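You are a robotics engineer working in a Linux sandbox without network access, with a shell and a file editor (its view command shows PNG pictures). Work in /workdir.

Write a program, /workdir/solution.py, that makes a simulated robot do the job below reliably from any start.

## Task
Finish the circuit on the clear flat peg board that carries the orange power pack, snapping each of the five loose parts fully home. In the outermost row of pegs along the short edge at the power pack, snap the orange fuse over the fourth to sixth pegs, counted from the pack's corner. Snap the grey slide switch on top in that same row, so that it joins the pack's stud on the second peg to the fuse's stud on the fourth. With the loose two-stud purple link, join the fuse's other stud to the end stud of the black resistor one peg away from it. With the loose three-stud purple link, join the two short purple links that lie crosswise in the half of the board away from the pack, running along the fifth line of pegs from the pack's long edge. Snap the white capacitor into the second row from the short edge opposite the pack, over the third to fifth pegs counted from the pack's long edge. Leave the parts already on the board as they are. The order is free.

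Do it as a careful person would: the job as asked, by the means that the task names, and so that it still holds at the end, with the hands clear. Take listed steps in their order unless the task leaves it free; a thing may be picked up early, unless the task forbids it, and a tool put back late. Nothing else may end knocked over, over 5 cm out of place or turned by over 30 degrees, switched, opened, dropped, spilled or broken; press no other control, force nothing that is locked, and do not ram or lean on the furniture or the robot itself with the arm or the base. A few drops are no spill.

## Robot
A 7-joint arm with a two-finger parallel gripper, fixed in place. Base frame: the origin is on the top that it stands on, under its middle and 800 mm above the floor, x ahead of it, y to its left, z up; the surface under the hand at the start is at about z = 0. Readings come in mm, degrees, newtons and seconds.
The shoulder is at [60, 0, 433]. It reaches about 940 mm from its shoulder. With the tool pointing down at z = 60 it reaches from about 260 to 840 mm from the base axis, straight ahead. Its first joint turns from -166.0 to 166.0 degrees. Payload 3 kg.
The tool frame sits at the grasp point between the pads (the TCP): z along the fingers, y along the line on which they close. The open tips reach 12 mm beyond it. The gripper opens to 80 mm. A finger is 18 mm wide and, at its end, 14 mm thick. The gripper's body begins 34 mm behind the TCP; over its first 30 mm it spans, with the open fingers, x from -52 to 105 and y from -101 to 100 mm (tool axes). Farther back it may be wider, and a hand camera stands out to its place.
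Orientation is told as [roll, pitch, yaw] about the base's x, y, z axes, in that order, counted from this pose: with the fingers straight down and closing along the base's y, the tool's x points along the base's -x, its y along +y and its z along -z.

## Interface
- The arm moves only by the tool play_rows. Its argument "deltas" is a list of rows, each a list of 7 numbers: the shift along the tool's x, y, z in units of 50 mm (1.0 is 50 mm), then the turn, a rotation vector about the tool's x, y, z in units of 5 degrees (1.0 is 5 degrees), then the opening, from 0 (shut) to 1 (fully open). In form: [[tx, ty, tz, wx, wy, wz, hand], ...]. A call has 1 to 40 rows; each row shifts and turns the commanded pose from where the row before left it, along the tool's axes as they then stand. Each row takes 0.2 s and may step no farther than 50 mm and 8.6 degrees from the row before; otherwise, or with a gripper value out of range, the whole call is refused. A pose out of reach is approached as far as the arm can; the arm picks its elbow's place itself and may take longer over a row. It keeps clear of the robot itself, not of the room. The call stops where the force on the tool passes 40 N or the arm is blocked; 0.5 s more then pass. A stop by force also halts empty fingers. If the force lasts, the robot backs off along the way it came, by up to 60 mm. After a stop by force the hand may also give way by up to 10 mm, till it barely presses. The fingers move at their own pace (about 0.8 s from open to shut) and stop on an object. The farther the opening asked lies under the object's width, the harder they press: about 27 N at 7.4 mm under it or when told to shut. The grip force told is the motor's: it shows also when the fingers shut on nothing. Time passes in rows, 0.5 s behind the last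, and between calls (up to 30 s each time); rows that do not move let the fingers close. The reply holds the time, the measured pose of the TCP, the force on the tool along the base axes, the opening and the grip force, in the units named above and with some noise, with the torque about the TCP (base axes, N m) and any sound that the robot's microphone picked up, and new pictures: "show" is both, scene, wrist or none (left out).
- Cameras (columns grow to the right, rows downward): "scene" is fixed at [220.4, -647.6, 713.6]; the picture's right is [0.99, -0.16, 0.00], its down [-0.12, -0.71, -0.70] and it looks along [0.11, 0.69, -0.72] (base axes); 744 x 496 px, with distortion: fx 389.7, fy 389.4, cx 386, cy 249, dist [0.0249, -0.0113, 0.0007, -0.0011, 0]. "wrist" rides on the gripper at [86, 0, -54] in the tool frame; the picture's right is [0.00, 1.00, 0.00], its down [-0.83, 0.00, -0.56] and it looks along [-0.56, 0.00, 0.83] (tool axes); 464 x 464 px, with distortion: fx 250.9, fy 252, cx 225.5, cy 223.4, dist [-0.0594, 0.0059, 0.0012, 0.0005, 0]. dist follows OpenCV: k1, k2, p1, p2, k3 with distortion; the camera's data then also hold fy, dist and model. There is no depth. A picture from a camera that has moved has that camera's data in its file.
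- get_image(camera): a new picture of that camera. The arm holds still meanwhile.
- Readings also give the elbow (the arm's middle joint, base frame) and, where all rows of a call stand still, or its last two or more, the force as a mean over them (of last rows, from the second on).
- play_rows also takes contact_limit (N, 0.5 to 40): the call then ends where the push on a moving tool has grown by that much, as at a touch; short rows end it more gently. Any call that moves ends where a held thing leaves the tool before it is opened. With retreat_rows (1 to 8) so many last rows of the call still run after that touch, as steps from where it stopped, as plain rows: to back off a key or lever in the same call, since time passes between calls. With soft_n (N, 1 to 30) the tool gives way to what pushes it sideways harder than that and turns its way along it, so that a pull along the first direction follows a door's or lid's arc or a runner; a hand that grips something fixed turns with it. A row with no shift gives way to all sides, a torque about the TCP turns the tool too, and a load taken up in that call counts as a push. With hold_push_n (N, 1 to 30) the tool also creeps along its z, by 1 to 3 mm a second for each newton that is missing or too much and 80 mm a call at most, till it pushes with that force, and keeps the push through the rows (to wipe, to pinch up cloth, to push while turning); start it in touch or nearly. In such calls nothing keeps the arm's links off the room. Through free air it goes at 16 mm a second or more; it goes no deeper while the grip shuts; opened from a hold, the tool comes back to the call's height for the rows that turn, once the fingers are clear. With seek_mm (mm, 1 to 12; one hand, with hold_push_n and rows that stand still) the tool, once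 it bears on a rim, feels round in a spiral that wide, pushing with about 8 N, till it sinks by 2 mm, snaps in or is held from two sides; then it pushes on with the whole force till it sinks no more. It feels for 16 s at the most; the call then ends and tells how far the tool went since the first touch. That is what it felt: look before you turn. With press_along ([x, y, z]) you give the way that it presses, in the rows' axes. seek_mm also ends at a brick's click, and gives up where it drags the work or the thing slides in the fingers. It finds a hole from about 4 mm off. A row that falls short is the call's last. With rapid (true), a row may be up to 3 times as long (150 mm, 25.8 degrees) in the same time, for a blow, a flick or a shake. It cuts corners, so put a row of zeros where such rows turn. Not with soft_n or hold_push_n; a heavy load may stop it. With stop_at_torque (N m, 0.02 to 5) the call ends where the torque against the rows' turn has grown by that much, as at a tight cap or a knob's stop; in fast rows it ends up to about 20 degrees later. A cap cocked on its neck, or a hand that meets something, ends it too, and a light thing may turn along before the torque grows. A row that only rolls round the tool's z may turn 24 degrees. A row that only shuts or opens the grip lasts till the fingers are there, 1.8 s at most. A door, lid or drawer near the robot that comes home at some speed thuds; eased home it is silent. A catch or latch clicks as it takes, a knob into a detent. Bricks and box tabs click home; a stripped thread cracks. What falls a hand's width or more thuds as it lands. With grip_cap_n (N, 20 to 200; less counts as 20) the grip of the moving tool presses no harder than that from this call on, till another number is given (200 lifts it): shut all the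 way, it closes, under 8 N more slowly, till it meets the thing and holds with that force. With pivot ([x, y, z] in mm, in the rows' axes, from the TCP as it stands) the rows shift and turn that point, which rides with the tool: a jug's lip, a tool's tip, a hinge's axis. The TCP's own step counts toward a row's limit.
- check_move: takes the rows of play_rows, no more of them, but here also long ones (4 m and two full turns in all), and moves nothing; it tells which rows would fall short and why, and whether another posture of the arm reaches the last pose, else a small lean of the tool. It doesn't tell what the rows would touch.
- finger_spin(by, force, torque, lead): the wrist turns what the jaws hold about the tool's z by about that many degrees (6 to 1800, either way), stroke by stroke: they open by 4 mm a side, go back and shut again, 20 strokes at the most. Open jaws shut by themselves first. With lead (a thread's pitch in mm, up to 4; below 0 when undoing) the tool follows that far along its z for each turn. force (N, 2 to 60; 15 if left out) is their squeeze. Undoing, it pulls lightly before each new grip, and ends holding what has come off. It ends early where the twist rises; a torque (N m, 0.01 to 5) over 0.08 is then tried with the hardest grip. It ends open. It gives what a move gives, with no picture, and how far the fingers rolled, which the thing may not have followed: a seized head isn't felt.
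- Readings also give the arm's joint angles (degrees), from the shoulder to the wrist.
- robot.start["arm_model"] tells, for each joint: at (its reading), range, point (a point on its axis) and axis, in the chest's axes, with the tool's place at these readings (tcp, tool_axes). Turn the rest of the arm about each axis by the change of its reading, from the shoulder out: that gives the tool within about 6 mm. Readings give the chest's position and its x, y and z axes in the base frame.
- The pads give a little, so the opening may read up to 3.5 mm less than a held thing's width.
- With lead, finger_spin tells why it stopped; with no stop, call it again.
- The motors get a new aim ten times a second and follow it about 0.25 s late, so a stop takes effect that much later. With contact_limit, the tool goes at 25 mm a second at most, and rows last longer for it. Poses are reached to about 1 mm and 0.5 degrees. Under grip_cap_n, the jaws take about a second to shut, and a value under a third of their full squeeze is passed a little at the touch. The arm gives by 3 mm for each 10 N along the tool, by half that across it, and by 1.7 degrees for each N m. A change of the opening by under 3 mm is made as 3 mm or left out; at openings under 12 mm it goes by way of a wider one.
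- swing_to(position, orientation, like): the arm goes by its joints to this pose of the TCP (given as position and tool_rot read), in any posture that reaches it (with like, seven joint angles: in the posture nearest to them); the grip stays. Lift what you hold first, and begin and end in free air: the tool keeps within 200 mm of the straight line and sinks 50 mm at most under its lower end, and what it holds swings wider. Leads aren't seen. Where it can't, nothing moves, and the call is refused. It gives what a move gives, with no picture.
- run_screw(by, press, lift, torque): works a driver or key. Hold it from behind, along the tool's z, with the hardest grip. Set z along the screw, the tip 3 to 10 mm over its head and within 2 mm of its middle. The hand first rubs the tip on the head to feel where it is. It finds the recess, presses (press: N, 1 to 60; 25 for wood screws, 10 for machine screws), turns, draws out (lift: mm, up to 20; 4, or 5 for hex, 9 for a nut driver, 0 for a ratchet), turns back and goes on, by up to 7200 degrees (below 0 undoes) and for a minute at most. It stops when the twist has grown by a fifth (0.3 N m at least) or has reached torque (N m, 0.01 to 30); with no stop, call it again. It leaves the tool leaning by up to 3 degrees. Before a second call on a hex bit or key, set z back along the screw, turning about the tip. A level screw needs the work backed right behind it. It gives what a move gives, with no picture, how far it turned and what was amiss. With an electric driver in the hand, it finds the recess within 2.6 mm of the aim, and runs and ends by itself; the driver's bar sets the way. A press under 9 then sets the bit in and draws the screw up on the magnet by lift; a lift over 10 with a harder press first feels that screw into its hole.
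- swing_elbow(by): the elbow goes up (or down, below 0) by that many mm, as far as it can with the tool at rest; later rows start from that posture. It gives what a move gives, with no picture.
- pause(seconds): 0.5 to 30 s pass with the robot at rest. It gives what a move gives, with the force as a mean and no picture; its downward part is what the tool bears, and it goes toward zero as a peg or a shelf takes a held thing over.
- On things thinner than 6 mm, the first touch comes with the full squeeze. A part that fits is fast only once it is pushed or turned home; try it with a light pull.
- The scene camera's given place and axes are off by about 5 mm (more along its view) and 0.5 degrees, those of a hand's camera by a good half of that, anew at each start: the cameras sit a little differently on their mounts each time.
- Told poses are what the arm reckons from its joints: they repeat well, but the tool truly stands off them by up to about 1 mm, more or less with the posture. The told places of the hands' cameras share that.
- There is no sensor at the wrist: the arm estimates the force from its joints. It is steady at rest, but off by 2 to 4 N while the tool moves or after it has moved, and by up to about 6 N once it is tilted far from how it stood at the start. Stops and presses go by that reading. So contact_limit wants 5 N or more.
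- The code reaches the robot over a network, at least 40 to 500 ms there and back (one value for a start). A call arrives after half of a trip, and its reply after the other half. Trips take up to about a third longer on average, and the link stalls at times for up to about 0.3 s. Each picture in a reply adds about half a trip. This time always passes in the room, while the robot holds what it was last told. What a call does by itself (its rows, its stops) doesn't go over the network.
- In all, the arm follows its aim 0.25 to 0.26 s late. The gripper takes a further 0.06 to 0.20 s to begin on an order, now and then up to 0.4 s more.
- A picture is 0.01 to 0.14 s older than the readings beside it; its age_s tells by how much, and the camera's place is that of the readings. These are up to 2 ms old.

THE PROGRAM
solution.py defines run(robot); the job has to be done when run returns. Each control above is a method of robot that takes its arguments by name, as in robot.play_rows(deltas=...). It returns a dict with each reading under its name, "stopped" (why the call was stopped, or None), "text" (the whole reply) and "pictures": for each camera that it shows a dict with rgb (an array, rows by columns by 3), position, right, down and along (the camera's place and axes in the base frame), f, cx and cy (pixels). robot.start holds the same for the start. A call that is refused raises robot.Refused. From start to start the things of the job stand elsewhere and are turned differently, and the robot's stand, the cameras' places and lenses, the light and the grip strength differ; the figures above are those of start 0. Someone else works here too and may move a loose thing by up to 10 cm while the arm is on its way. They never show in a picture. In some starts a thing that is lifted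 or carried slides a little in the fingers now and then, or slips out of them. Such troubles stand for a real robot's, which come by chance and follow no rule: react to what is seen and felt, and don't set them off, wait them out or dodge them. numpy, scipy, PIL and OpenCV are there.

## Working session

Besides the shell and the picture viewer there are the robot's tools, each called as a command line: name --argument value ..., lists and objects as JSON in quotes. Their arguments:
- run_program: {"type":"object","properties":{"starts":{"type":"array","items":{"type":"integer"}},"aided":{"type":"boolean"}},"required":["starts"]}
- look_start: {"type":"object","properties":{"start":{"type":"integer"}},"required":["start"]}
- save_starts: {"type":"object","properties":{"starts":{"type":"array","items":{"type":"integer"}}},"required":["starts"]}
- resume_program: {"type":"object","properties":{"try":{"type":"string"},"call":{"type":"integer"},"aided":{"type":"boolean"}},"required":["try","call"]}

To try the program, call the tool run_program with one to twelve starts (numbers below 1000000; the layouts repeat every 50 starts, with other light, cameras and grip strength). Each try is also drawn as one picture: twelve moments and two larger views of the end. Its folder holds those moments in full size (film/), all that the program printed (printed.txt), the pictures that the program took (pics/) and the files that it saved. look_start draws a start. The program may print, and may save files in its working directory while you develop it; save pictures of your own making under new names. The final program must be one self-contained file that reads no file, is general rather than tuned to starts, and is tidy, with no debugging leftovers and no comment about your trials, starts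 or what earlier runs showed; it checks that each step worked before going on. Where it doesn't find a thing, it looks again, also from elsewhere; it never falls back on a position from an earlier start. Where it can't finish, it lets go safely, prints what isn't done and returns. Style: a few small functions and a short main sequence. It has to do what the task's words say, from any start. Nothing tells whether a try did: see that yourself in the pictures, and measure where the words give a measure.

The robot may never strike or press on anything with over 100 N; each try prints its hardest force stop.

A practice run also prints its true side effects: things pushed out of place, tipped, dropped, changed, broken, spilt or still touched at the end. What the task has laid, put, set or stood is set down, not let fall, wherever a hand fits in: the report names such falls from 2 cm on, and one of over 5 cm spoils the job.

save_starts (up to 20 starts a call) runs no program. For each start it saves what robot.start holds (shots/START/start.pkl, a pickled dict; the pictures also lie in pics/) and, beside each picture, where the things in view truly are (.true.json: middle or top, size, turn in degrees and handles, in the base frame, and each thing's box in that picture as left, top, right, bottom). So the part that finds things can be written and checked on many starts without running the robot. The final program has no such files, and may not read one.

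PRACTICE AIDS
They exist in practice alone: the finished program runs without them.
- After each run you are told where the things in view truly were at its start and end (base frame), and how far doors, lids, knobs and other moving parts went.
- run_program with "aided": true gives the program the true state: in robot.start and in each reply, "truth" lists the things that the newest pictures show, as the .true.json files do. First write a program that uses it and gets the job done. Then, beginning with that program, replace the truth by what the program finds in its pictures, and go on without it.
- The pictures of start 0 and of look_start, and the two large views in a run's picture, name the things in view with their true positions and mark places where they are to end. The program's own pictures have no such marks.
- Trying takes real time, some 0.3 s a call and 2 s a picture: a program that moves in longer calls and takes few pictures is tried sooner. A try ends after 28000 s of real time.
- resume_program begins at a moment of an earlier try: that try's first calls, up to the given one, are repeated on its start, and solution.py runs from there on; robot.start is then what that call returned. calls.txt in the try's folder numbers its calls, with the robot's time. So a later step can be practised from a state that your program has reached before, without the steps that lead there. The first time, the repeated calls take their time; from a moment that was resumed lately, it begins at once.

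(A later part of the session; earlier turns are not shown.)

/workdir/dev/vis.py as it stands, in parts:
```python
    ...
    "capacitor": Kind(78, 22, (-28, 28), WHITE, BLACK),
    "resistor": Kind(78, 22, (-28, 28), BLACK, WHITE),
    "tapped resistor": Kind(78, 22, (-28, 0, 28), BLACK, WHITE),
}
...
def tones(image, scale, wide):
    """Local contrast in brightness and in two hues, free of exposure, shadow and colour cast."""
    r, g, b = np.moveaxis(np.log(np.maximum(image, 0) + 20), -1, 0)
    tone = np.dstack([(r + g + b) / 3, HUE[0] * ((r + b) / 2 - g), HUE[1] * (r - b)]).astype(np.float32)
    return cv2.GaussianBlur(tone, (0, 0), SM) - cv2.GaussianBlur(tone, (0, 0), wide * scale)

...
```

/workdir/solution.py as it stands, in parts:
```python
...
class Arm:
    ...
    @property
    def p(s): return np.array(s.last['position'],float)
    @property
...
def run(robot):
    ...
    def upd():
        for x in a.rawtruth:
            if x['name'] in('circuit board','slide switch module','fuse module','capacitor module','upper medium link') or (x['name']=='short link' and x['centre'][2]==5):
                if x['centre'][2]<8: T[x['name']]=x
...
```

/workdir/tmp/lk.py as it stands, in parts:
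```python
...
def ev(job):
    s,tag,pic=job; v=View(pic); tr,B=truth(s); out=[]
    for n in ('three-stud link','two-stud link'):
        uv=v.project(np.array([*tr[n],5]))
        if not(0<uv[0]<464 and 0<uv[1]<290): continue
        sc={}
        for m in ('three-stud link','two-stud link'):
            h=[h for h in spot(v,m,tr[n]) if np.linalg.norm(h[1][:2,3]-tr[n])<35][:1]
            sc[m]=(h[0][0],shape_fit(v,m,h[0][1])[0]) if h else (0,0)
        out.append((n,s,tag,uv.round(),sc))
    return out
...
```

View /workdir/tmp/a.png

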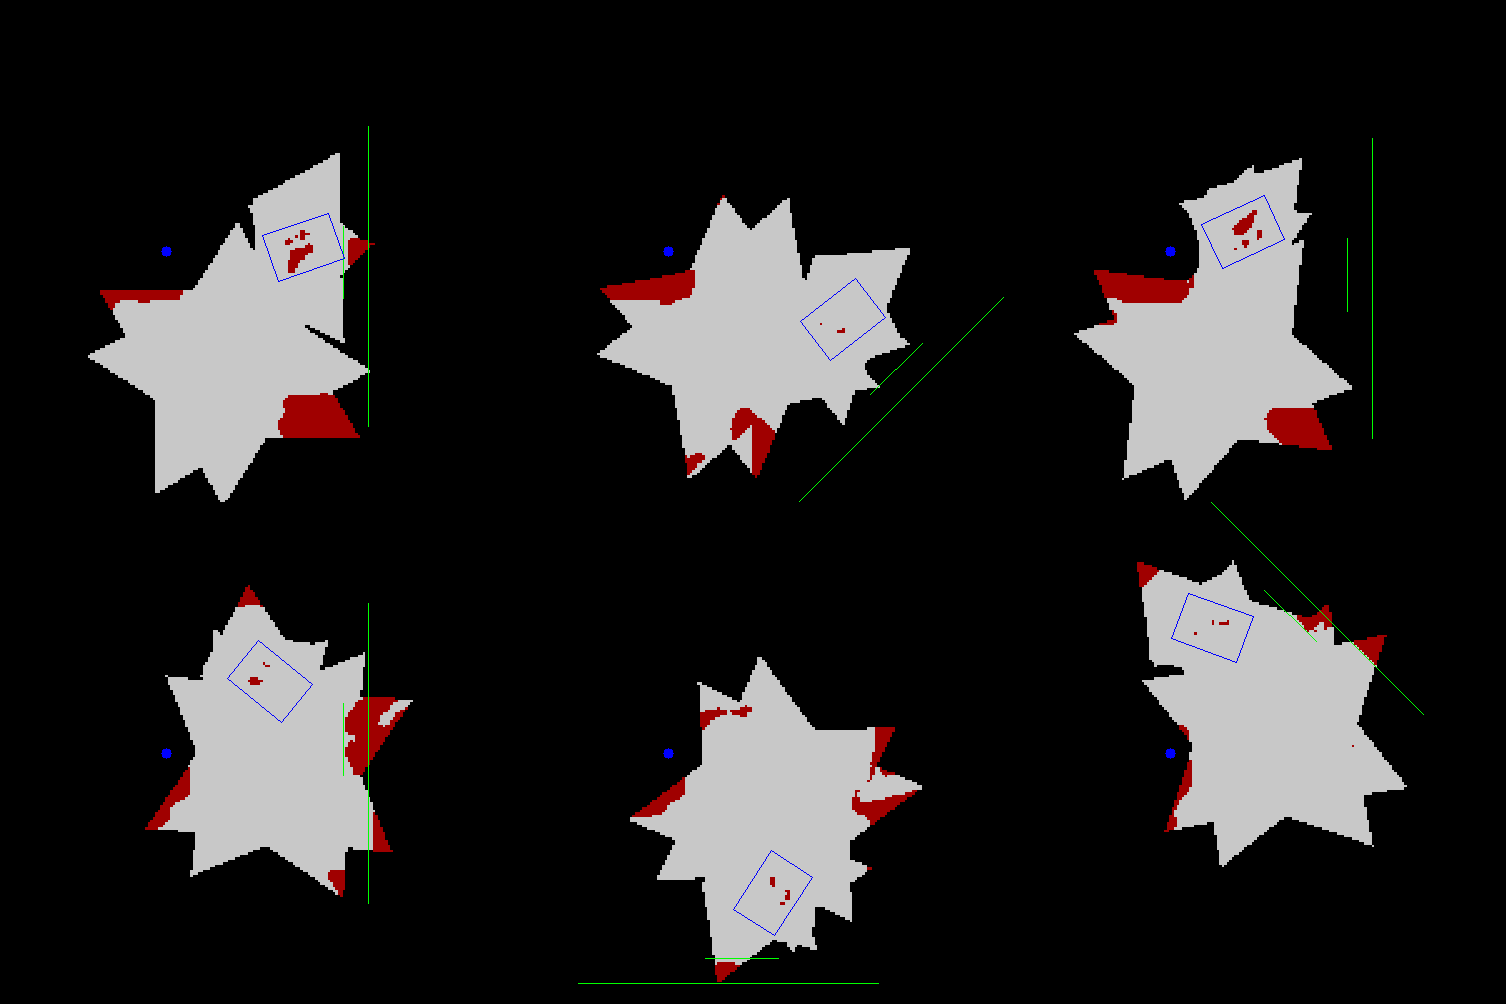

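```bash
cd /workdir; cat > dev/p1.py <<'E'
"""Snaps five loose parts into the clear peg board that carries the power pack.

Lengths are in mm, angles in degrees, and a pose is a 4 x 4 matrix. The board's frame lies on the
table under its middle, with y along the long edge and the pack in the corner of negative x and y.
A part's frame lies under its middle, with x along it. The hand's frame lies at the grasp point,
with z up the fingers and the camera on the side of negative x.
"""
from collections import namedtuple
from functools import lru_cache

import cv2
import numpy as np
from numpy.linalg import inv, norm
from scipy.optimize import least_squares
from scipy.spatial.transform import Rotation

Kind = namedtuple("Kind", "length width studs colour ink likeness", defaults=[None])
Seat = namedtuple("Seat", "name x y turn layer grip after", defaults=[0, None])

PURPLE, ORANGE, BLACK, GREY = (105, 40, 100), (235, 120, 50), (45, 50, 50), (115, 128, 125)
WHITE, SILVER, YELLOW = (215, 215, 210), (170, 170, 170), (225, 170, 90)
KINDS = {
    "two-stud link": Kind(42, 13, (-14, 14), PURPLE, None, (0.58, 0.54)),
    "three-stud link": Kind(70, 13, (-28, 0, 28), PURPLE, None, (0.58, 0.54)),
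    "fuse": Kind(78, 22, (-28, 28), ORANGE, BLACK, (0.6, 0.45)),
    "switch": Kind(78, 22, (-28, 28), GREY, WHITE, (0.6, 0.33)),
    "capacitor": Kind(78, 22, (-28, 28), WHITE, BLACK, (0.6, 0.58)),
    "resistor": Kind(78, 22, (-28, 28), BLACK, WHITE),
    "tapped resistor": Kind(78, 22, (-28, 0, 28), BLACK, WHITE),
}
FITTED = [
    Seat("resistor", 56, -70, 90, 1), Seat("tapped resistor", 28, -70, 90, 1),
    Seat("tapped resistor", 56, 14, 90, 1), Seat("tapped resistor", -28, 14, 90, 1),
    Seat("three-stud link", -28, -42, 0, 1), Seat("two-stud link", -42, -70, 0, 1),
    Seat("two-stud link", 14, 14, 0, 1), Seat("two-stud link", 42, 70, 0, 1),
    Seat("two-stud link", -28, -28, 90, 2), Seat("two-stud link", 28, -84, 90, 2),
    Seat("two-stud link", 56, -28, 90, 2),
]
WANTED = [
    Seat("three-stud link", 28, 42, 90, 2),
    Seat("fuse", 28, -126, 0, 1, grip=-24),
    Seat("two-stud link", 56, -112, 90, 2, grip=-4, after="fuse"),
    Seat("switch", -28, -126, 0, 2, after="fuse"),
    Seat("capacitor", 0, 98, 0, 1),
]
BOARD = np.array([97.5, 139.5])  # half its size
PLATE, BODY, STUD = 4.5, 7.5, 2.5  # heights of the board, of a part and of a stud on it
LEAD = [(-81, -77, 0), (-98, -105, 0), (-81, -120, 0)]  # where the pack's plug and lead stand high
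FINE = 4  # samples per mm in close matching
BLUR = 0.7  # the camera's blur in pixels

SHOULDER = np.array([60.0, 0.0])
REACH = (255, 740)  # distances from the shoulder at which the hand can point straight down
TWIST = (-108, 198)  # the wrist's range about the line from the shoulder
TIP = 11.8  # from the grasp point to the fingertips
GAP = 2.8  # the fingertips stay this far above a held part's foot, clear of the pegs
HAND = [(x, y, 0) for x in (-35, 35) for y in (-105, -55, 55, 105)] + [(-110, -25, 0), (-110, 25, 0), (-70, 0, 0)]


class Setback(Exception):
    """A step didn't work out."""


# Geometry

def pose(x=0.0, y=0.0, z=0.0, yaw=0.0, pitch=0.0, roll=0.0):
    T = np.eye(4)
    T[:3, :3] = Rotation.from_euler("xyz", [roll, pitch, yaw], degrees=True).as_matrix()
    T[:3, 3] = x, y, z
    return T


def apply(T, points):
    return np.asarray(points, float) @ T[:3, :3].T + T[:3, 3]


def heading(T):
    return np.degrees(np.arctan2(T[1, 0], T[0, 0]))


def wrap(angle, middle=0.0):
    return (angle - middle + 180) % 360 - 180 + middle


def seated(seat):
    """The pose in the board's frame of a part that is home."""
    return pose(seat.x, seat.y, PLATE + (seat.layer - 1) * BODY, seat.turn)


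def grid(half_x, half_y, scale):
    nx, ny = round(half_x * scale), round(half_y * scale)
    y, x = np.mgrid[-ny:ny + 1, -nx:nx + 1] / scale
    return np.dstack([x, y, 0 * x])


def outline(name, T, points):
    """Signed distance of points from the eight-sided outline of a part that lies at T."""
    kind = KINDS[name]
    x, y, _ = np.moveaxis(abs(apply(inv(T), points)), -1, 0)
    dx, dy = x - kind.length / 2, y - kind.width / 2
    return np.maximum(np.maximum(dx, dy), (dx + dy + 0.275 * kind.width) / np.sqrt(2))


def off_board(board, points):
    """Signed distance of points from the board's outline."""
    return (abs(apply(inv(board), points)[..., :2]) - BOARD).max(-1)


# Seeing

class View:
    """A picture with its camera; mount is the correction to the camera's told pose."""

    def __init__(self, picture, mount=np.eye(4), on_hand=True):
        self.rgb = np.asarray(picture["rgb"], np.float32)
        self.told = np.eye(4)
        self.told[:3] = np.column_stack([picture[k] for k in ("right", "down", "along", "position")])
        self.camera = self.told @ mount
        self.focal = np.array([picture["f"], picture.get("fy", picture["f"])])
        self.centre = np.array([picture["cx"], picture["cy"]])
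        self.dist = picture.get("dist", np.zeros(5))
        self.clear = np.zeros(self.rgb.shape[:2], np.uint8)
        self.clear[3:-3, 3:-3] = 1
        if on_hand:
            self.clear[round(self.centre[1] + 0.24 * self.focal[1]):] = 0

    def project(self, points):
        local = apply(inv(self.camera), points)
        x, y = np.moveaxis(np.clip(local[..., :2] / np.maximum(local[..., 2:], 1e-3), -3, 3), -1, 0)
        r2 = np.minimum(x * x + y * y, 4.0)
        k1, k2, p1, p2, k3 = self.dist
        gain = 1 + r2 * (k1 + r2 * (k2 + r2 * k3))
        u = x * gain + 2 * p1 * x * y + p2 * (r2 + 2 * x * x)
        v = y * gain + 2 * p2 * x * y + p1 * (r2 + 2 * y * y)
        return np.stack([u, v], -1) * self.focal + self.centre

    def shows(self, points):
        u, v = np.moveaxis(np.clip(self.project(points), 0, np.array(self.clear.shape[::-1]) - 1).astype(int), -1, 0)
        return self.clear[v, u] > 0

    def mask(self, name, T, clear):
        """Marks the pixels of a part between the fingers as fit or unfit for use."""
        x, y = KINDS[name].length / 2 + 4, KINDS[name].width / 2 + 6
        corners = self.project(apply(T, [[x, y, BODY], [x, -y, BODY], [-x, -y, BODY], [-x, y, BODY]]))
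        cv2.fillConvexPoly(self.clear, corners.astype(np.int32), int(clear))

    def sample(self, points):
        pixels = self.project(points).astype(np.float32)
        return cv2.remap(self.rgb, pixels, None, cv2.INTER_CUBIC, borderMode=cv2.BORDER_REPLICATE)


def paint(image, points, name, T, scale):
    """Draws the top face of a part that lies at T into an image whose pixels lie at points."""
    kind = KINDS[name]
    x, y, _ = np.moveaxis(apply(inv(T), points), -1, 0)

    def fill(distance, colour):
        cover = np.clip(0.5 - distance * scale, 0, 1)[..., None]
        image[:] = image * (1 - cover) + cover * colour

    def bar(at, half_x, half_y):
        return np.maximum(abs(x - at) - half_x, abs(y) - half_y)

    edge = outline(name, T, points)
    if kind.ink:
        fill(edge, WHITE)
        fill(edge + 1.0, kind.colour)
        for at in (-21.25, 21.25):
            fill(bar(at, 0.4, 7.7), kind.ink)
    else:
        fill(edge, kind.colour)
        for at in np.add.outer(kind.studs[1:], (-17, -14, -11)).ravel():
            fill(bar(at, 0.7, 4.6), YELLOW)
    if name == "switch":
        fill(bar(0, 9, 4.5), BLACK)
    for at in kind.studs:
        fill(np.hypot(x - at, y) - 4.5, SILVER)


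def tones(image, wide):
    """Local contrast in brightness and in two hues, free of exposure, shadow and colour cast."""
    r, g, b = np.moveaxis(np.log(np.maximum(image, 0) + 20), -1, 0)
    tone = np.dstack([(r + g + b) / 3, 3 * ((r + b) / 2 - g), 1.5 * (r - b)]).astype(np.float32)
    return cv2.GaussianBlur(tone, (0, 0), 0.6) - cv2.GaussianBlur(tone, (0, 0), wide)


@lru_cache(None)
def pattern(name, yaw, ground):
    """The tones of the board or of a part as seen from afar, and where they count."""
    step, half = (4, 152) if name == "board" else (2, 60)
    points = apply(pose(yaw=-yaw), grid(half, half, 1))
    x, y, _ = np.moveaxis(points, -1, 0)
    image = np.full(points.shape, ground, np.float32)
    if name == "board":
        image[(abs(x + 70) < 23) & (abs(y + 112) < 24) | (abs(x + 81) < 12) & (abs(y + 86) < 26)] = ORANGE
        for seat in FITTED:
            paint(image, points, seat.name, seated(seat), 1)
        inside = (abs(x) < 100) & (abs(y + 20) < 125)
    else:
        paint(image, points, name, pose(), 1)
        if name == "capacitor":
            image[(abs(x) < 20) & (abs(y) < 2)] = 150
        inside = outline(name, pose(), points) < 10
    mask = inside[::step, ::step].astype(np.float32)
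    image = tones(cv2.GaussianBlur(image, (0, 0), 1.3)[::step, ::step], 4.5) * mask[..., None]
    return image / norm(image), mask


def spot(view, name, height):
    """Rough poses at which the board or a part may lie in a view, best first, each with its score."""
    step, yaws = (4, range(0, 360, 5)) if name == "board" else (2, range(0, 180, 10))
    points = apply(pose(*view.camera[:2, 3], height), grid(250 * step, 250 * step, 1 / step))
    detail = np.sqrt(abs(np.linalg.det(np.stack(np.gradient(view.project(points), axis=(0, 1)), -1))))
    valid = view.shows(points) & (detail > 0.6) & (detail < 20)
    if not valid.any():
        return []
    left, top, w, h = cv2.boundingRect(valid.astype(np.uint8))
    valid, points = valid[top:top + h, left:left + w], points[top:top + h, left:left + w]
    image = tones(view.sample(points), 4.5) * valid[..., None]
    energy = (image ** 2).sum(-1) + 0.04 ** 2
    best, turn = np.zeros(valid.shape), np.zeros(valid.shape)
    for yaw in yaws:
        for ground in (135, 330) if name == "capacitor" else (150,):
            model, mask = pattern(name, yaw, ground)
            score = sum(cv2.filter2D(image[..., c], -1, model[..., c], borderType=0) for c in range(3))
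            score /= np.sqrt(cv2.filter2D(energy, -1, mask))
            turn[score > best] = yaw
            best = np.maximum(best, score)
    tops = (best == cv2.dilate(best, np.ones((21, 21)))) & (best > 0.42) & valid
    hits = [(score, pose(x, y, 0, yaw)) for score, (x, y, _), yaw in zip(best[tops], points[tops], turn[tops])]
    return sorted(hits, key=lambda hit: -hit[0])


def edges(image):
    """Edge strength and direction, the same whichever side is the brighter."""
    gy, gx = np.gradient(cv2.GaussianBlur(np.sqrt(np.maximum(image, 0)), (0, 0), 1.0), axis=(0, 1))
    field = np.dstack([(gx * gx - gy * gy).sum(-1), (2 * gx * gy).sum(-1)])
    return (field / (norm(field, axis=-1, keepdims=True) + 1e-9) ** 0.65).astype(np.float32)


@lru_cache(None)
def face(name, margin, scale):
    points = grid(KINDS[name].length / 2 + margin, KINDS[name].width / 2 + margin, scale)
    image = np.full(points.shape, 140 if scale == FINE else 100, np.float32)
    paint(image, points, name, pose(), scale)
    return image


def expected_edges(view, name, T, at, margin, scale):
    """The edges of a part's face, blurred as the view blurs them at a place along it."""
    pixels = view.project(apply(T, [[at, 0, BODY], [at + 1, 0, BODY], [at, 1, BODY]]))
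    blur = np.minimum(BLUR * scale / (norm(pixels[1:] - pixels[0], axis=1) + 1e-6), 10)
    return edges(cv2.GaussianBlur(face(name, margin, scale), (0, 0), blur[0], sigmaY=blur[1]))


def seen_edges(view, name, T, margin, scale):
    points = grid(KINDS[name].length / 2 + margin, KINDS[name].width / 2 + margin, scale)
    return edges(view.sample(apply(T @ pose(z=BODY), points)))


def match(seen, model):
    """The best score of the model in what is seen, and its offset from the middle in samples."""
    scores = cv2.matchTemplate(seen, model, cv2.TM_CCORR_NORMED)
    j, i = np.unravel_index(scores.argmax(), scores.shape)
    if not (0 < i < scores.shape[1] - 1 and 0 < j < scores.shape[0] - 1):
        return 0.0, np.zeros(2)
    top = [(a - c) / (2 * (a - 2 * b + c) - 1e-9) for a, b, c in (scores[j, i - 1:i + 2], scores[j - 1:j + 2, i])]
    return scores[j, i], np.array([i, j]) + top - (np.array(scores.shape[::-1]) - 1) / 2


def shape_fit(view, name, T):
    """Turns and shifts a rough pose till the part's edges match best; gives the score and the pose."""
    model = expected_edges(view, name, T, 0, 7, 2)
    fits = []
    for yaw in range(-45, 46, 3):
        score, shift = match(seen_edges(view, name, T @ pose(yaw=yaw), 17, 2), model)
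        fits.append((score, T @ pose(yaw=yaw) @ pose(*shift / 2)))
    return max(fits, key=lambda fit: fit[0])


def recognise(view, name, wanted):
    """The whole parts of a kind in a view, at poses that are wanted, as (score, pose), best first."""
    kind, found = KINDS[name], []
    ends = [[side * (kind.length / 2 + 10), 0, BODY] for side in (-1, 1)]
    for tone, rough in [hit for hit in spot(view, name, 5) if hit[0] > kind.likeness[0] and wanted(hit[1])][:4]:
        shape, T = shape_fit(view, name, rough)
        if shape > kind.likeness[1] and view.shows(apply(T, ends)).all():
            found.append((tone + shape, T))
    return sorted(found, key=lambda hit: -hit[0])


def marks(name):
    """The studs and printed lines of a part: place along it, half length and half width."""
    kind = KINDS[name]
    lines = [(at, 2, 12.5) for at in (-21.25, 21.25)] if kind.ink else [(at - 14, 5.5, 7.5) for at in kind.studs[1:]]
    return lines + [(at, 5.5, 5.5) for at in kind.studs]


def sight(view, parts, T, play):
    """Seeks each open mark of parts, given in the frame T, within play; gives rows of place, pixel and score."""
    found = []
    for name, place in parts:
        seen = seen_edges(view, name, T @ place, 3 + play, FINE)
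        for at, half_x, half_y in marks(name):
            point = apply(place, [at, 0, BODY])
            covered = any(above[2, 3] > place[2, 3] and outline(other, above, point) < 5 for other, above in parts)
            if covered or not view.shows(apply(T @ place, [[at - half_x, 0, BODY], [at + half_x, 0, BODY]])).all():
                continue
            model = expected_edges(view, name, T @ place, at, 3, FINE)
            left, right = (round(model.shape[1] // 2 + (at + side * half_x) * FINE) for side in (-1, 1))
            top, bottom = (round(model.shape[0] // 2 + side * half_y * FINE) for side in (-1, 1))
            more = 2 * play * FINE + 1
            score, shift = match(seen[top:bottom + more, left:right + more], model[top:bottom + 1, left:right + 1])
            found.append([*point, *view.project(apply(T @ place, [at, 0, BODY] + np.append(shift / FINE, 0))), score])
    return np.reshape(found, (-1, 6))


def refine(views, parts, T, freedom, plays, mount_freedom=np.zeros(6)):
    """Fits the frame T of some parts, and the camera's mount if it is free, to the parts' marks.

    The freedoms tell how far each pose may be off. Gives the frame and, for each view, which marks agree.
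    """
    scale = np.concatenate([freedom, mount_freedom])
    cameras = [view.camera for view in views]

    def misses(change):
        for view, camera, found in zip(views, cameras, sightings):
            view.camera = camera @ pose(*(change * scale)[6:])
            yield view.project(apply(T @ pose(*(change * scale)[:6]), found[:, :3])) - found[:, 3:5]

    def residuals(change):
        weights = np.maximum(np.concatenate(sightings)[:, 5:] - 0.3, 0.01) / 0.2
        return np.append(weights * np.concatenate(list(misses(change))), change)

    change = np.zeros(12)
    for play in plays:
        sightings = [sight(view, parts, T @ pose(*(change * scale)[:6]), play) for view in views]
        for tolerance in (10.0, 1.0):
            change = least_squares(residuals, change, loss="cauchy", f_scale=tolerance).x
        agree = [(norm(miss, axis=1) < 1.6) & (found[:, 5] > 0.4) for miss, found in zip(misses(change), sightings)]
    return T @ pose(*(change * scale)[:6]), agree


def dark_places(views, board):
    """Places round the board where the views show something dark in place of the bare table."""
    points = apply(pose(*board[:2, 3]), grid(600, 600, 0.1))
    shown = np.array([view.shows(points) for view in views])
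    greys = np.array([cv2.medianBlur(view.sample(points).mean(-1).clip(0, 255).astype(np.uint8), 5) for view in views])
    votes = (np.where(greys > 0.55 * np.median(greys[shown]), 1, -1) * shown).sum(0)
    return points[(votes < 0) & (off_board(board, points) > 10)]

E
cat > dev/p2.py <<'E'

# Moving

def polar(T):
    """A hand pose about the shoulder: distance, bearing, height, twist, pitch and roll."""
    x, y = T[:2, 3] - SHOULDER
    bearing = np.degrees(np.arctan2(y, x))
    roll, pitch, yaw = Rotation.from_matrix(T[:3, :3]).as_euler("xyz", degrees=True)
    return np.array([np.hypot(x, y), bearing, T[2, 3], wrap(yaw - bearing, np.mean(TWIST)), pitch, roll])


def from_polar(distance, bearing, height, twist=0.0, pitch=0.0, roll=0.0):
    return pose(*SHOULDER, yaw=bearing) @ pose(distance, 0, height, twist, pitch, roll)


def route(start, goal, step=35.0):
    """Hand poses from start to goal that curve round the robot and keep the wrist in its range."""
    first, last = polar(start), polar(goal)
    change = last - first
    length = norm([change[0], change[2], np.radians(change[1]) * max(first[0], last[0])])
    turn = abs(change[1] + change[3]) + norm(change[4:])
    count = int(max(length / step, turn / 7)) + 1
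    return [from_polar(*(first + change * (i + 1) / count)) for i in range(count)]


def raised(T, height):
    return pose(z=height - T[2, 3]) @ T


class Arm:
    def __init__(self, robot):
        self.robot, self.reply, self.opening = robot, robot.start, 80.0

    @property
    def hand(self):
        return pose(*self.reply["position"], *self.reply["tool_rot"][::-1])

    def play(self, path, **options):
        """Runs through hand poses; gives why the arm stopped early, or None."""
        tool, rows = np.diag([-1.0, 1, -1, 1]), []
        for start, end in zip([self.hand] + path, path):
            step = tool @ inv(start) @ end @ tool
            turn = Rotation.from_matrix(step[:3, :3]).as_rotvec(degrees=True)
            rows.append([*(step[:3, 3] / 50).tolist(), *(turn / 5).tolist(), self.opening / 80])
        for i in range(0, len(rows), 40):
            self.reply = self.robot.play_rows(deltas=rows[i:i + 40], **options)
            if self.reply["stopped"]:
                break
        return self.reply["stopped"]

    def move(self, goal, within=3.0, step=35.0):
        """Goes to a pose and corrects what is left of the error."""
        for _ in range(5):
            stopped = self.play(route(self.hand, goal, step) + [goal])
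            if stopped:
                raise Setback(f"the arm was stopped ({stopped})")
            error = abs(apply(inv(goal) @ self.hand, [[-30, 0, 0], [30, 0, 0]]) - [[-30, 0, 0], [30, 0, 0]]).max()
            if error < within:
                return
        if error > 5:
            raise Setback("a pose is out of reach")

    def rise(self, height):
        if self.hand[2, 3] < height - 3:
            self.move(raised(self.hand, height))

    def travel(self, goal, height=110.0):
        """Goes to a pose by way of a safe height."""
        self.rise(height)
        self.move(raised(goal, max(height, goal[2, 3])), within=5.0)
        if goal[2, 3] < height:
            self.move(goal, within=1.0)

    def touch(self, goal, force=7.0):
        """Creeps to a pose till the push has grown by force; gives whether it has."""
        return bool(self.play(route(self.hand, goal, 1.0), contact_limit=force))

    def open(self, opening):
        self.opening = float(opening)
        self.play([self.hand] * 5)

E
cat > dev/p3.py <<'E'

# The job

class Bench:
    """The arm, and what it knows of the board and the loose parts."""

    def __init__(self, robot):
        self.arm = Arm(robot)
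        self.mount = np.eye(4)
        self.fitted = list(FITTED)
        self.board = None
        self.loose = {}
        self.dark = np.zeros((0, 3))

    def look(self):
        return View(self.arm.robot.get_image(camera="wrist")["pictures"]["wrist"], self.mount)

    def look_from(self, T, height, twist=0.0):
        """A view from above a pose, or from as near to that as the arm reaches."""
        distance, bearing = polar(T)[:2]
        self.arm.travel(from_polar(np.clip(distance, 300, 730), bearing, height, twist), height)
        return self.look()

    def look_round(self, T, height):
        twists = (-90, 0, 90, 180) if polar(self.arm.hand)[3] < 45 else (180, 90, 0, -90)
        return (self.look_from(T, height, twist) for twist in twists)

    def parts(self):
        return [(seat.name, seated(seat)) for seat in self.fitted]

    def note_parts(self, view, names):
        """Notes the poses of those named parts that lie on the table in a view."""
        rivals = set(names) | ({"two-stud link", "three-stud link"} if any("link" in name for name in names) else set())
        hits = [(score + 0.08 * (name == "three-stud link"), name, T) for name in rivals
                for score, T in recognise(view, name, lambda T: off_board(self.board, T[:3, 3]) > 0)]
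        for score, name, T in sorted(hits, key=lambda hit: hit[0]):
            if name in names and not any(better > score and norm(other[:2, 3] - T[:2, 3]) < 25 for better, _, other in hits):
                self.loose[name] = T

    def search(self, names):
        """Looks round from above all that is known till the named parts are found."""
        visited = []
        while not set(names) <= set(self.loose):
            places = [T for T in (*self.loose.values(), self.board, self.first)
                      if all(norm(T[:2, 3] - other[:2, 3]) > 70 for other in visited)]
            if not places:
                return
            visited.append(places[0])
            for view in self.look_round(places[0], 260):
                self.note_parts(view, [name for name in names if name not in self.loose])
                if set(names) <= set(self.loose):
                    return

    def find_board(self):
        scene = View(self.arm.robot.get_image(camera="scene")["pictures"]["scene"], on_hand=False)
        self.first = self.arm.hand
        hits = spot(scene, "board", 12)[:1]
        if not hits:
            for view in self.look_round(self.first, 300):
                hits = spot(view, "board", 12)[:1]
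                if hits: break
        self.board = hits[0][1]

    def survey(self):
        self.find_board()
        high = list(self.look_round(self.board, 270))
        self.board = max((hit for view in high for hit in spot(view, "board", 12)[:1]), key=lambda hit: hit[0])[1]
        self.dark = dark_places(high, self.board)
        views = high + list(self.look_round(self.board, 130))
        self.board, agree = refine(views, self.parts(), self.board, (10, 10, 0, 5, 0, 0), (7, 3, 2), (5, 5, 5, 0.5, 0.5, 0.5))
        self.mount = inv(views[0].told) @ views[0].camera
        names = [seat.name for seat in WANTED]
        for view in high:
            self.note_parts(view, names)
        self.search(names)

    def track_board(self, view, plays=(4, 2)):
        self.board, (agree,) = refine([view], self.parts(), self.board, (3, 3, 0, 1, 0, 0), plays)

    def track_part(self, view, name, T, freedom, plays):
        view.mask(name, T, True)
        T, (agree,) = refine([view], [(name, pose())], T, freedom, plays)
        return T

    def pick(self, seat, side):
        arm, kind = self.arm, KINDS[seat.name]
        self.note_parts(self.look_from(self.loose[seat.name], 150), [seat.name])
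        grip = pose(seat.grip, 0, TIP + GAP, side)
        T = min((self.loose[seat.name] @ pose(yaw=turn) for turn in (0, 180)), key=lambda T: abs(polar(T @ grip)[3] - 45))
        arm.opening = kind.width + 14
        arm.travel(raised(T @ grip, 60))
        T = self.track_part(self.look(), seat.name, T, (5, 5, 1, 5, 0, 0), (4, 2))
        arm.move(raised(T @ grip, 26), 0.5)
        T = self.track_part(self.look(), seat.name, T, (3, 3, 1, 3, 0, 0), (2,))
        arm.move(raised(T @ grip, 16), 0.3)
        arm.touch(raised(T @ grip, 7))
        table = arm.hand[2, 3] - TIP
        arm.move(raised(T @ grip, table + TIP + GAP), 0.3)
        arm.open(0)
        held = inv(arm.hand) @ raised(T, table)
        held = pose(held[0, 3], 0, held[2, 3], -side)
        del self.loose[seat.name]
        return held

    def place(self, seat, held):
        arm, kind = self.arm, KINDS[seat.name]
        arm.travel(pose(z=15) @ self.board @ seated(seat) @ inv(held), 90)
        for height in (15, 5):
            view, hand = self.look(), arm.hand
            view.mask(seat.name, hand @ held, False)
            self.track_board(view)
            held = inv(hand) @ self.track_part(view, seat.name, hand @ held, (2, 1, 0.5, 1, 1, 0), (3, 2))
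            goal = self.board @ seated(seat) @ inv(held)
            arm.move(pose(z=5) @ goal, 0.25)
        arm.touch(pose(z=-2) @ goal)
        arm.open(kind.width + 4)
        arm.move(pose(z=25) @ arm.hand)
        view = self.look()
        self.track_board(view)
        self.track_part(view, seat.name, self.board @ seated(seat) @ pose(z=1.3), (2, 2, 0.5, 2, 1, 0), (3, 2))

    def snap(self, seat, side):
        arm, kind = self.arm, KINDS[seat.name]
        arm.open(0)
        for at in (kind.studs[0], kind.studs[-1]):
            home = self.board @ seated(seat) @ pose(at, 0, BODY + STUD + TIP, side)
            arm.move(pose(z=12) @ home, 1)
            arm.move(pose(z=5) @ home, 0.5)
            arm.touch(pose(z=-12) @ home, 6)
            arm.touch(pose(z=-12) @ home, 24)
            arm.move(pose(z=12) @ home, 1)
        self.fitted.append(seat)


def run(robot):
    bench = Bench(robot)
    bench.survey()
    for seat in WANTED:
        side = next(s for s in (180, 0) if TWIST[0] < polar(bench.board @ seated(seat) @ pose(yaw=s))[3] < TWIST[1])
        bench.place(seat, bench.pick(seat, side))
        bench.snap(seat, side)
    bench.arm.rise(150)
    bench.look()
E
cat > dev/dbg.py <<'E'


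# ---- development log (never in the final program)
import pickle, sys, traceback
np.set_printoptions(suppress=True, linewidth=170, precision=2)
_log = []
def L(*a): _log.append(" ".join(str(x) for x in a))
def P(T): return np.array([*T[:3, 3], *Rotation.from_matrix(T[:3, :3]).as_euler("xyz", degrees=True)[::-1]]).round(2)
def _who():
    f = sys._getframe(2); out = []
    while f and f.f_code.co_name != "run" and len(out) < 4:
        if f.f_code.co_name not in ("play", "<genexpr>", "<listcomp>", "w"): out.append(f.f_code.co_name)
        f = f.f_back
    return "/".join(out[::-1])
_KEYS = ('t','position','tool_rot','force','moment','gripper_width','grip_force','joint angles','elbow','chest position','chest axes')
class Spy:
    def __init__(s, r): s.r = r; s.start = r.start; s.Refused = r.Refused; s.n = 0; s.last = r.start
    def __getattr__(s, k):
        def call(**kw):
            s.n += 1
            o = getattr(s.r, k)(**kw)
            if k == "get_image":
                pickle.dump({"pic": o["pictures"][kw["camera"]], "truth": o.get("truth"), "read": {x: s.last[x] for x in _KEYS}}, open(f"v{s.n:03d}.pkl", "wb"))
                L(f"#{s.n} {_who()} PIC", kw["camera"])
                for x in o.get("truth") or []:
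                    if x["name"] in ("circuit board", "slide switch module", "fuse module", "capacitor module", "upper medium link") and TRUTH: L("      T", x["name"], x.get("centre"), x.get("yaw"), x.get("tilt"))
            elif "position" in o:
                s.last = o
                extra = [l[:160] for l in o["text"].split("\n") if l.split(":")[0] not in _KEYS and not l.startswith(("joints allow", "truth", "stopped"))]
                L(f"#{s.n} {_who()} t{o['t']}", o["position"], o["tool_rot"], "F", o["force"], "w", o["gripper_width"], o["grip_force"], (o["stopped"] or "")[:100], *extra)
            else:
                L(f"#{s.n} {_who()}", k, o["text"][:400])
            return o
        return call
TRUTH = False
_refine = refine
def refine(views, parts, T, freedom, plays, mount_freedom=np.zeros(6)):
    out, agree = _refine(views, parts, T, freedom, plays, mount_freedom)
    L("   refine", parts[0][0] if len(parts) == 1 else "board", P(out), "d", P(inv(T) @ out), [f"{a.sum()}/{len(a)}" for a in agree], P(inv(views[0].told) @ views[0].camera) if np.any(mount_freedom) else "")
    return out, agree
_recognise = recognise
def recognise(view, name, *a):
    out = _recognise(view, name, *a)
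    if out: L("   seen", name, [(round(float(s), 2), P(T)[:4].round().tolist()) for s, T in out])
    return out
def _init(self, *a):
    Exception.__init__(self, *a); L("!! SETBACK", *a); print("setback", _spy.n, *a)
Setback.__init__ = _init
_run = run
def run(robot):
    global _spy
    _spy = Spy(robot)
    try: _run(_spy)
    except Exception: L(traceback.format_exc()); print(traceback.format_exc()[-600:])
    finally: open("log.txt", "w").write("\n".join(_log) + "\n")
E
cat > dev/build.sh <<'E'
#!/bin/bash
cd /workdir; cat dev/p1.py dev/p2.py dev/p3.py "$@" > solution.py; python3 -c "import ast;ast.parse(open('solution.py').read())"; wc -l solution.py
E
chmod +x dev/build.sh; dev/build.sh dev/dbg.py
```

```text
630 solution.py
```

run_program --starts '[13]' --aided true

```text
start 13: the program ran to its end; ended at 204 s after 101 calls; force stops 0; side effects: none; picture: runs/007_start13/film.png
truly, at the start (base frame, mm): circuit board middle [479.0, 560.0, 4.0], turned 33.0 degrees; lead middle [457.0, 417.0, 43.0]; upper medium link middle [350.0, 320.0, 5.0], turned 0.0 degrees; jack plug middle [453.0, 452.0, 35.0], turned 33.0 degrees; power pack middle [474.0, 440.0, 16.0], turned 33.0 degrees; short link middle [481.0, 478.0, 10.0], turned 33.0 degrees; short link middle [230.0, 320.0, 5.0], turned 0.0 degrees; short link middle [548.0, 504.0, 17.0], turned 33.0 degrees; lower medium link middle [478.0, 510.0, 10.0], turned 33.0 degrees; short link middle [470.0, 521.0, 17.0], turned 33.0 degrees; tapped resistor middle [540.0, 516.0, 10.0], turned 33.0 degrees; resistor module middle [564.0, 531.0, 10.0], turned 33.0 degrees; tapped resistor middle [448.0, 557.0, 10.0], turned 33.0 degrees; short link middle [541.0, 567.0,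 17.0], turned 33.0 degrees; short link middle [483.0, 579.0, 10.0], turned 33.0 degrees; fan middle [378.0, -185.0, 51.0], turned to -0.0 degrees (shut 0.0, open 360.0)
truly, at the end (base frame, mm): circuit board middle [479.0, 560.0, 4.0], turned 33.0 degrees; fuse module middle [232.0, 550.0, 5.0], turned 7.0 degrees; capacitor module middle [130.0, 610.0, 6.0], turned 0.0 degrees; main switch middle [127.0, 450.0, 12.0], slid to 0.0 (shut 0.0, open 6.0); slide switch module middle [130.0, 450.0, 5.0], turned 0.0 degrees; tapped resistor middle [448.0, 557.0, 10.0], turned 33.0 degrees; jack plug middle [453.0, 452.0, 35.0], turned 33.0 degrees; short link middle [470.0, 522.0, 17.0], turned 33.0 degrees; short link middle [230.0, 320.0, 5.0], turned 0.0 degrees; lower medium link middle [478.0, 510.0, 10.0], turned 33.0 degrees; short link middle [483.0, 580.0, 10.0], turned 33.0 degrees; lead middle [457.0, 417.0, 43.0]; upper medium link middle [480.0, 611.0, 18.0], turned 34.0 degrees; power pack middle [474.0, 440.0, 16.0], turned 33.0 degrees; short link middle [481.0, 479.0, 10.0], turned 33.0 degrees; short link middle [477.0, 642.0, 10.0], turned 33.0 degrees
truly, parts that move: fan turns from 0 (shut) to 360 (open) degrees: -0 at the start, -0 to -0 on the way, -0 at the end; main switch slides from 0 (shut) to 6 (open) mm: 0 at the start, 0 to 0 on the way, 0 at the end
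setback 101 the arm was stopped (stopped in row 5: the held thing left the tool; the commanded pose is now the measured one)
^^^^^^^^^^^^^^^^^
  File "solution.py", line 539, in place
    arm.travel(pose(z=15) @ self.board @ seated(seat) @ inv(held), 90)
    ~~~~~~~~~~^^^^^^^^^^^^^^^^^^^^^^^^^^^^^^^^^^^^^^^^^^^^^^^^^^^^^^^^
  File "solution.py", line 421, in travel
    self.move(raised(goal, max(height, goal[2, 3])), within=5.0)
    ~~~~~~~~~^^^^^^^^^^^^^^^^^^^^^^^^^^^^^^^^^^^^^^^^^^^^^^^^^^^
  File "solution.py", line 407, in move
    raise Setback(f"the arm was stopped ({stopped})")
<run_path>.Setback: the arm was stopped (stopped in row 5: the held thing left the tool; the commanded pose is now the measured one)
```

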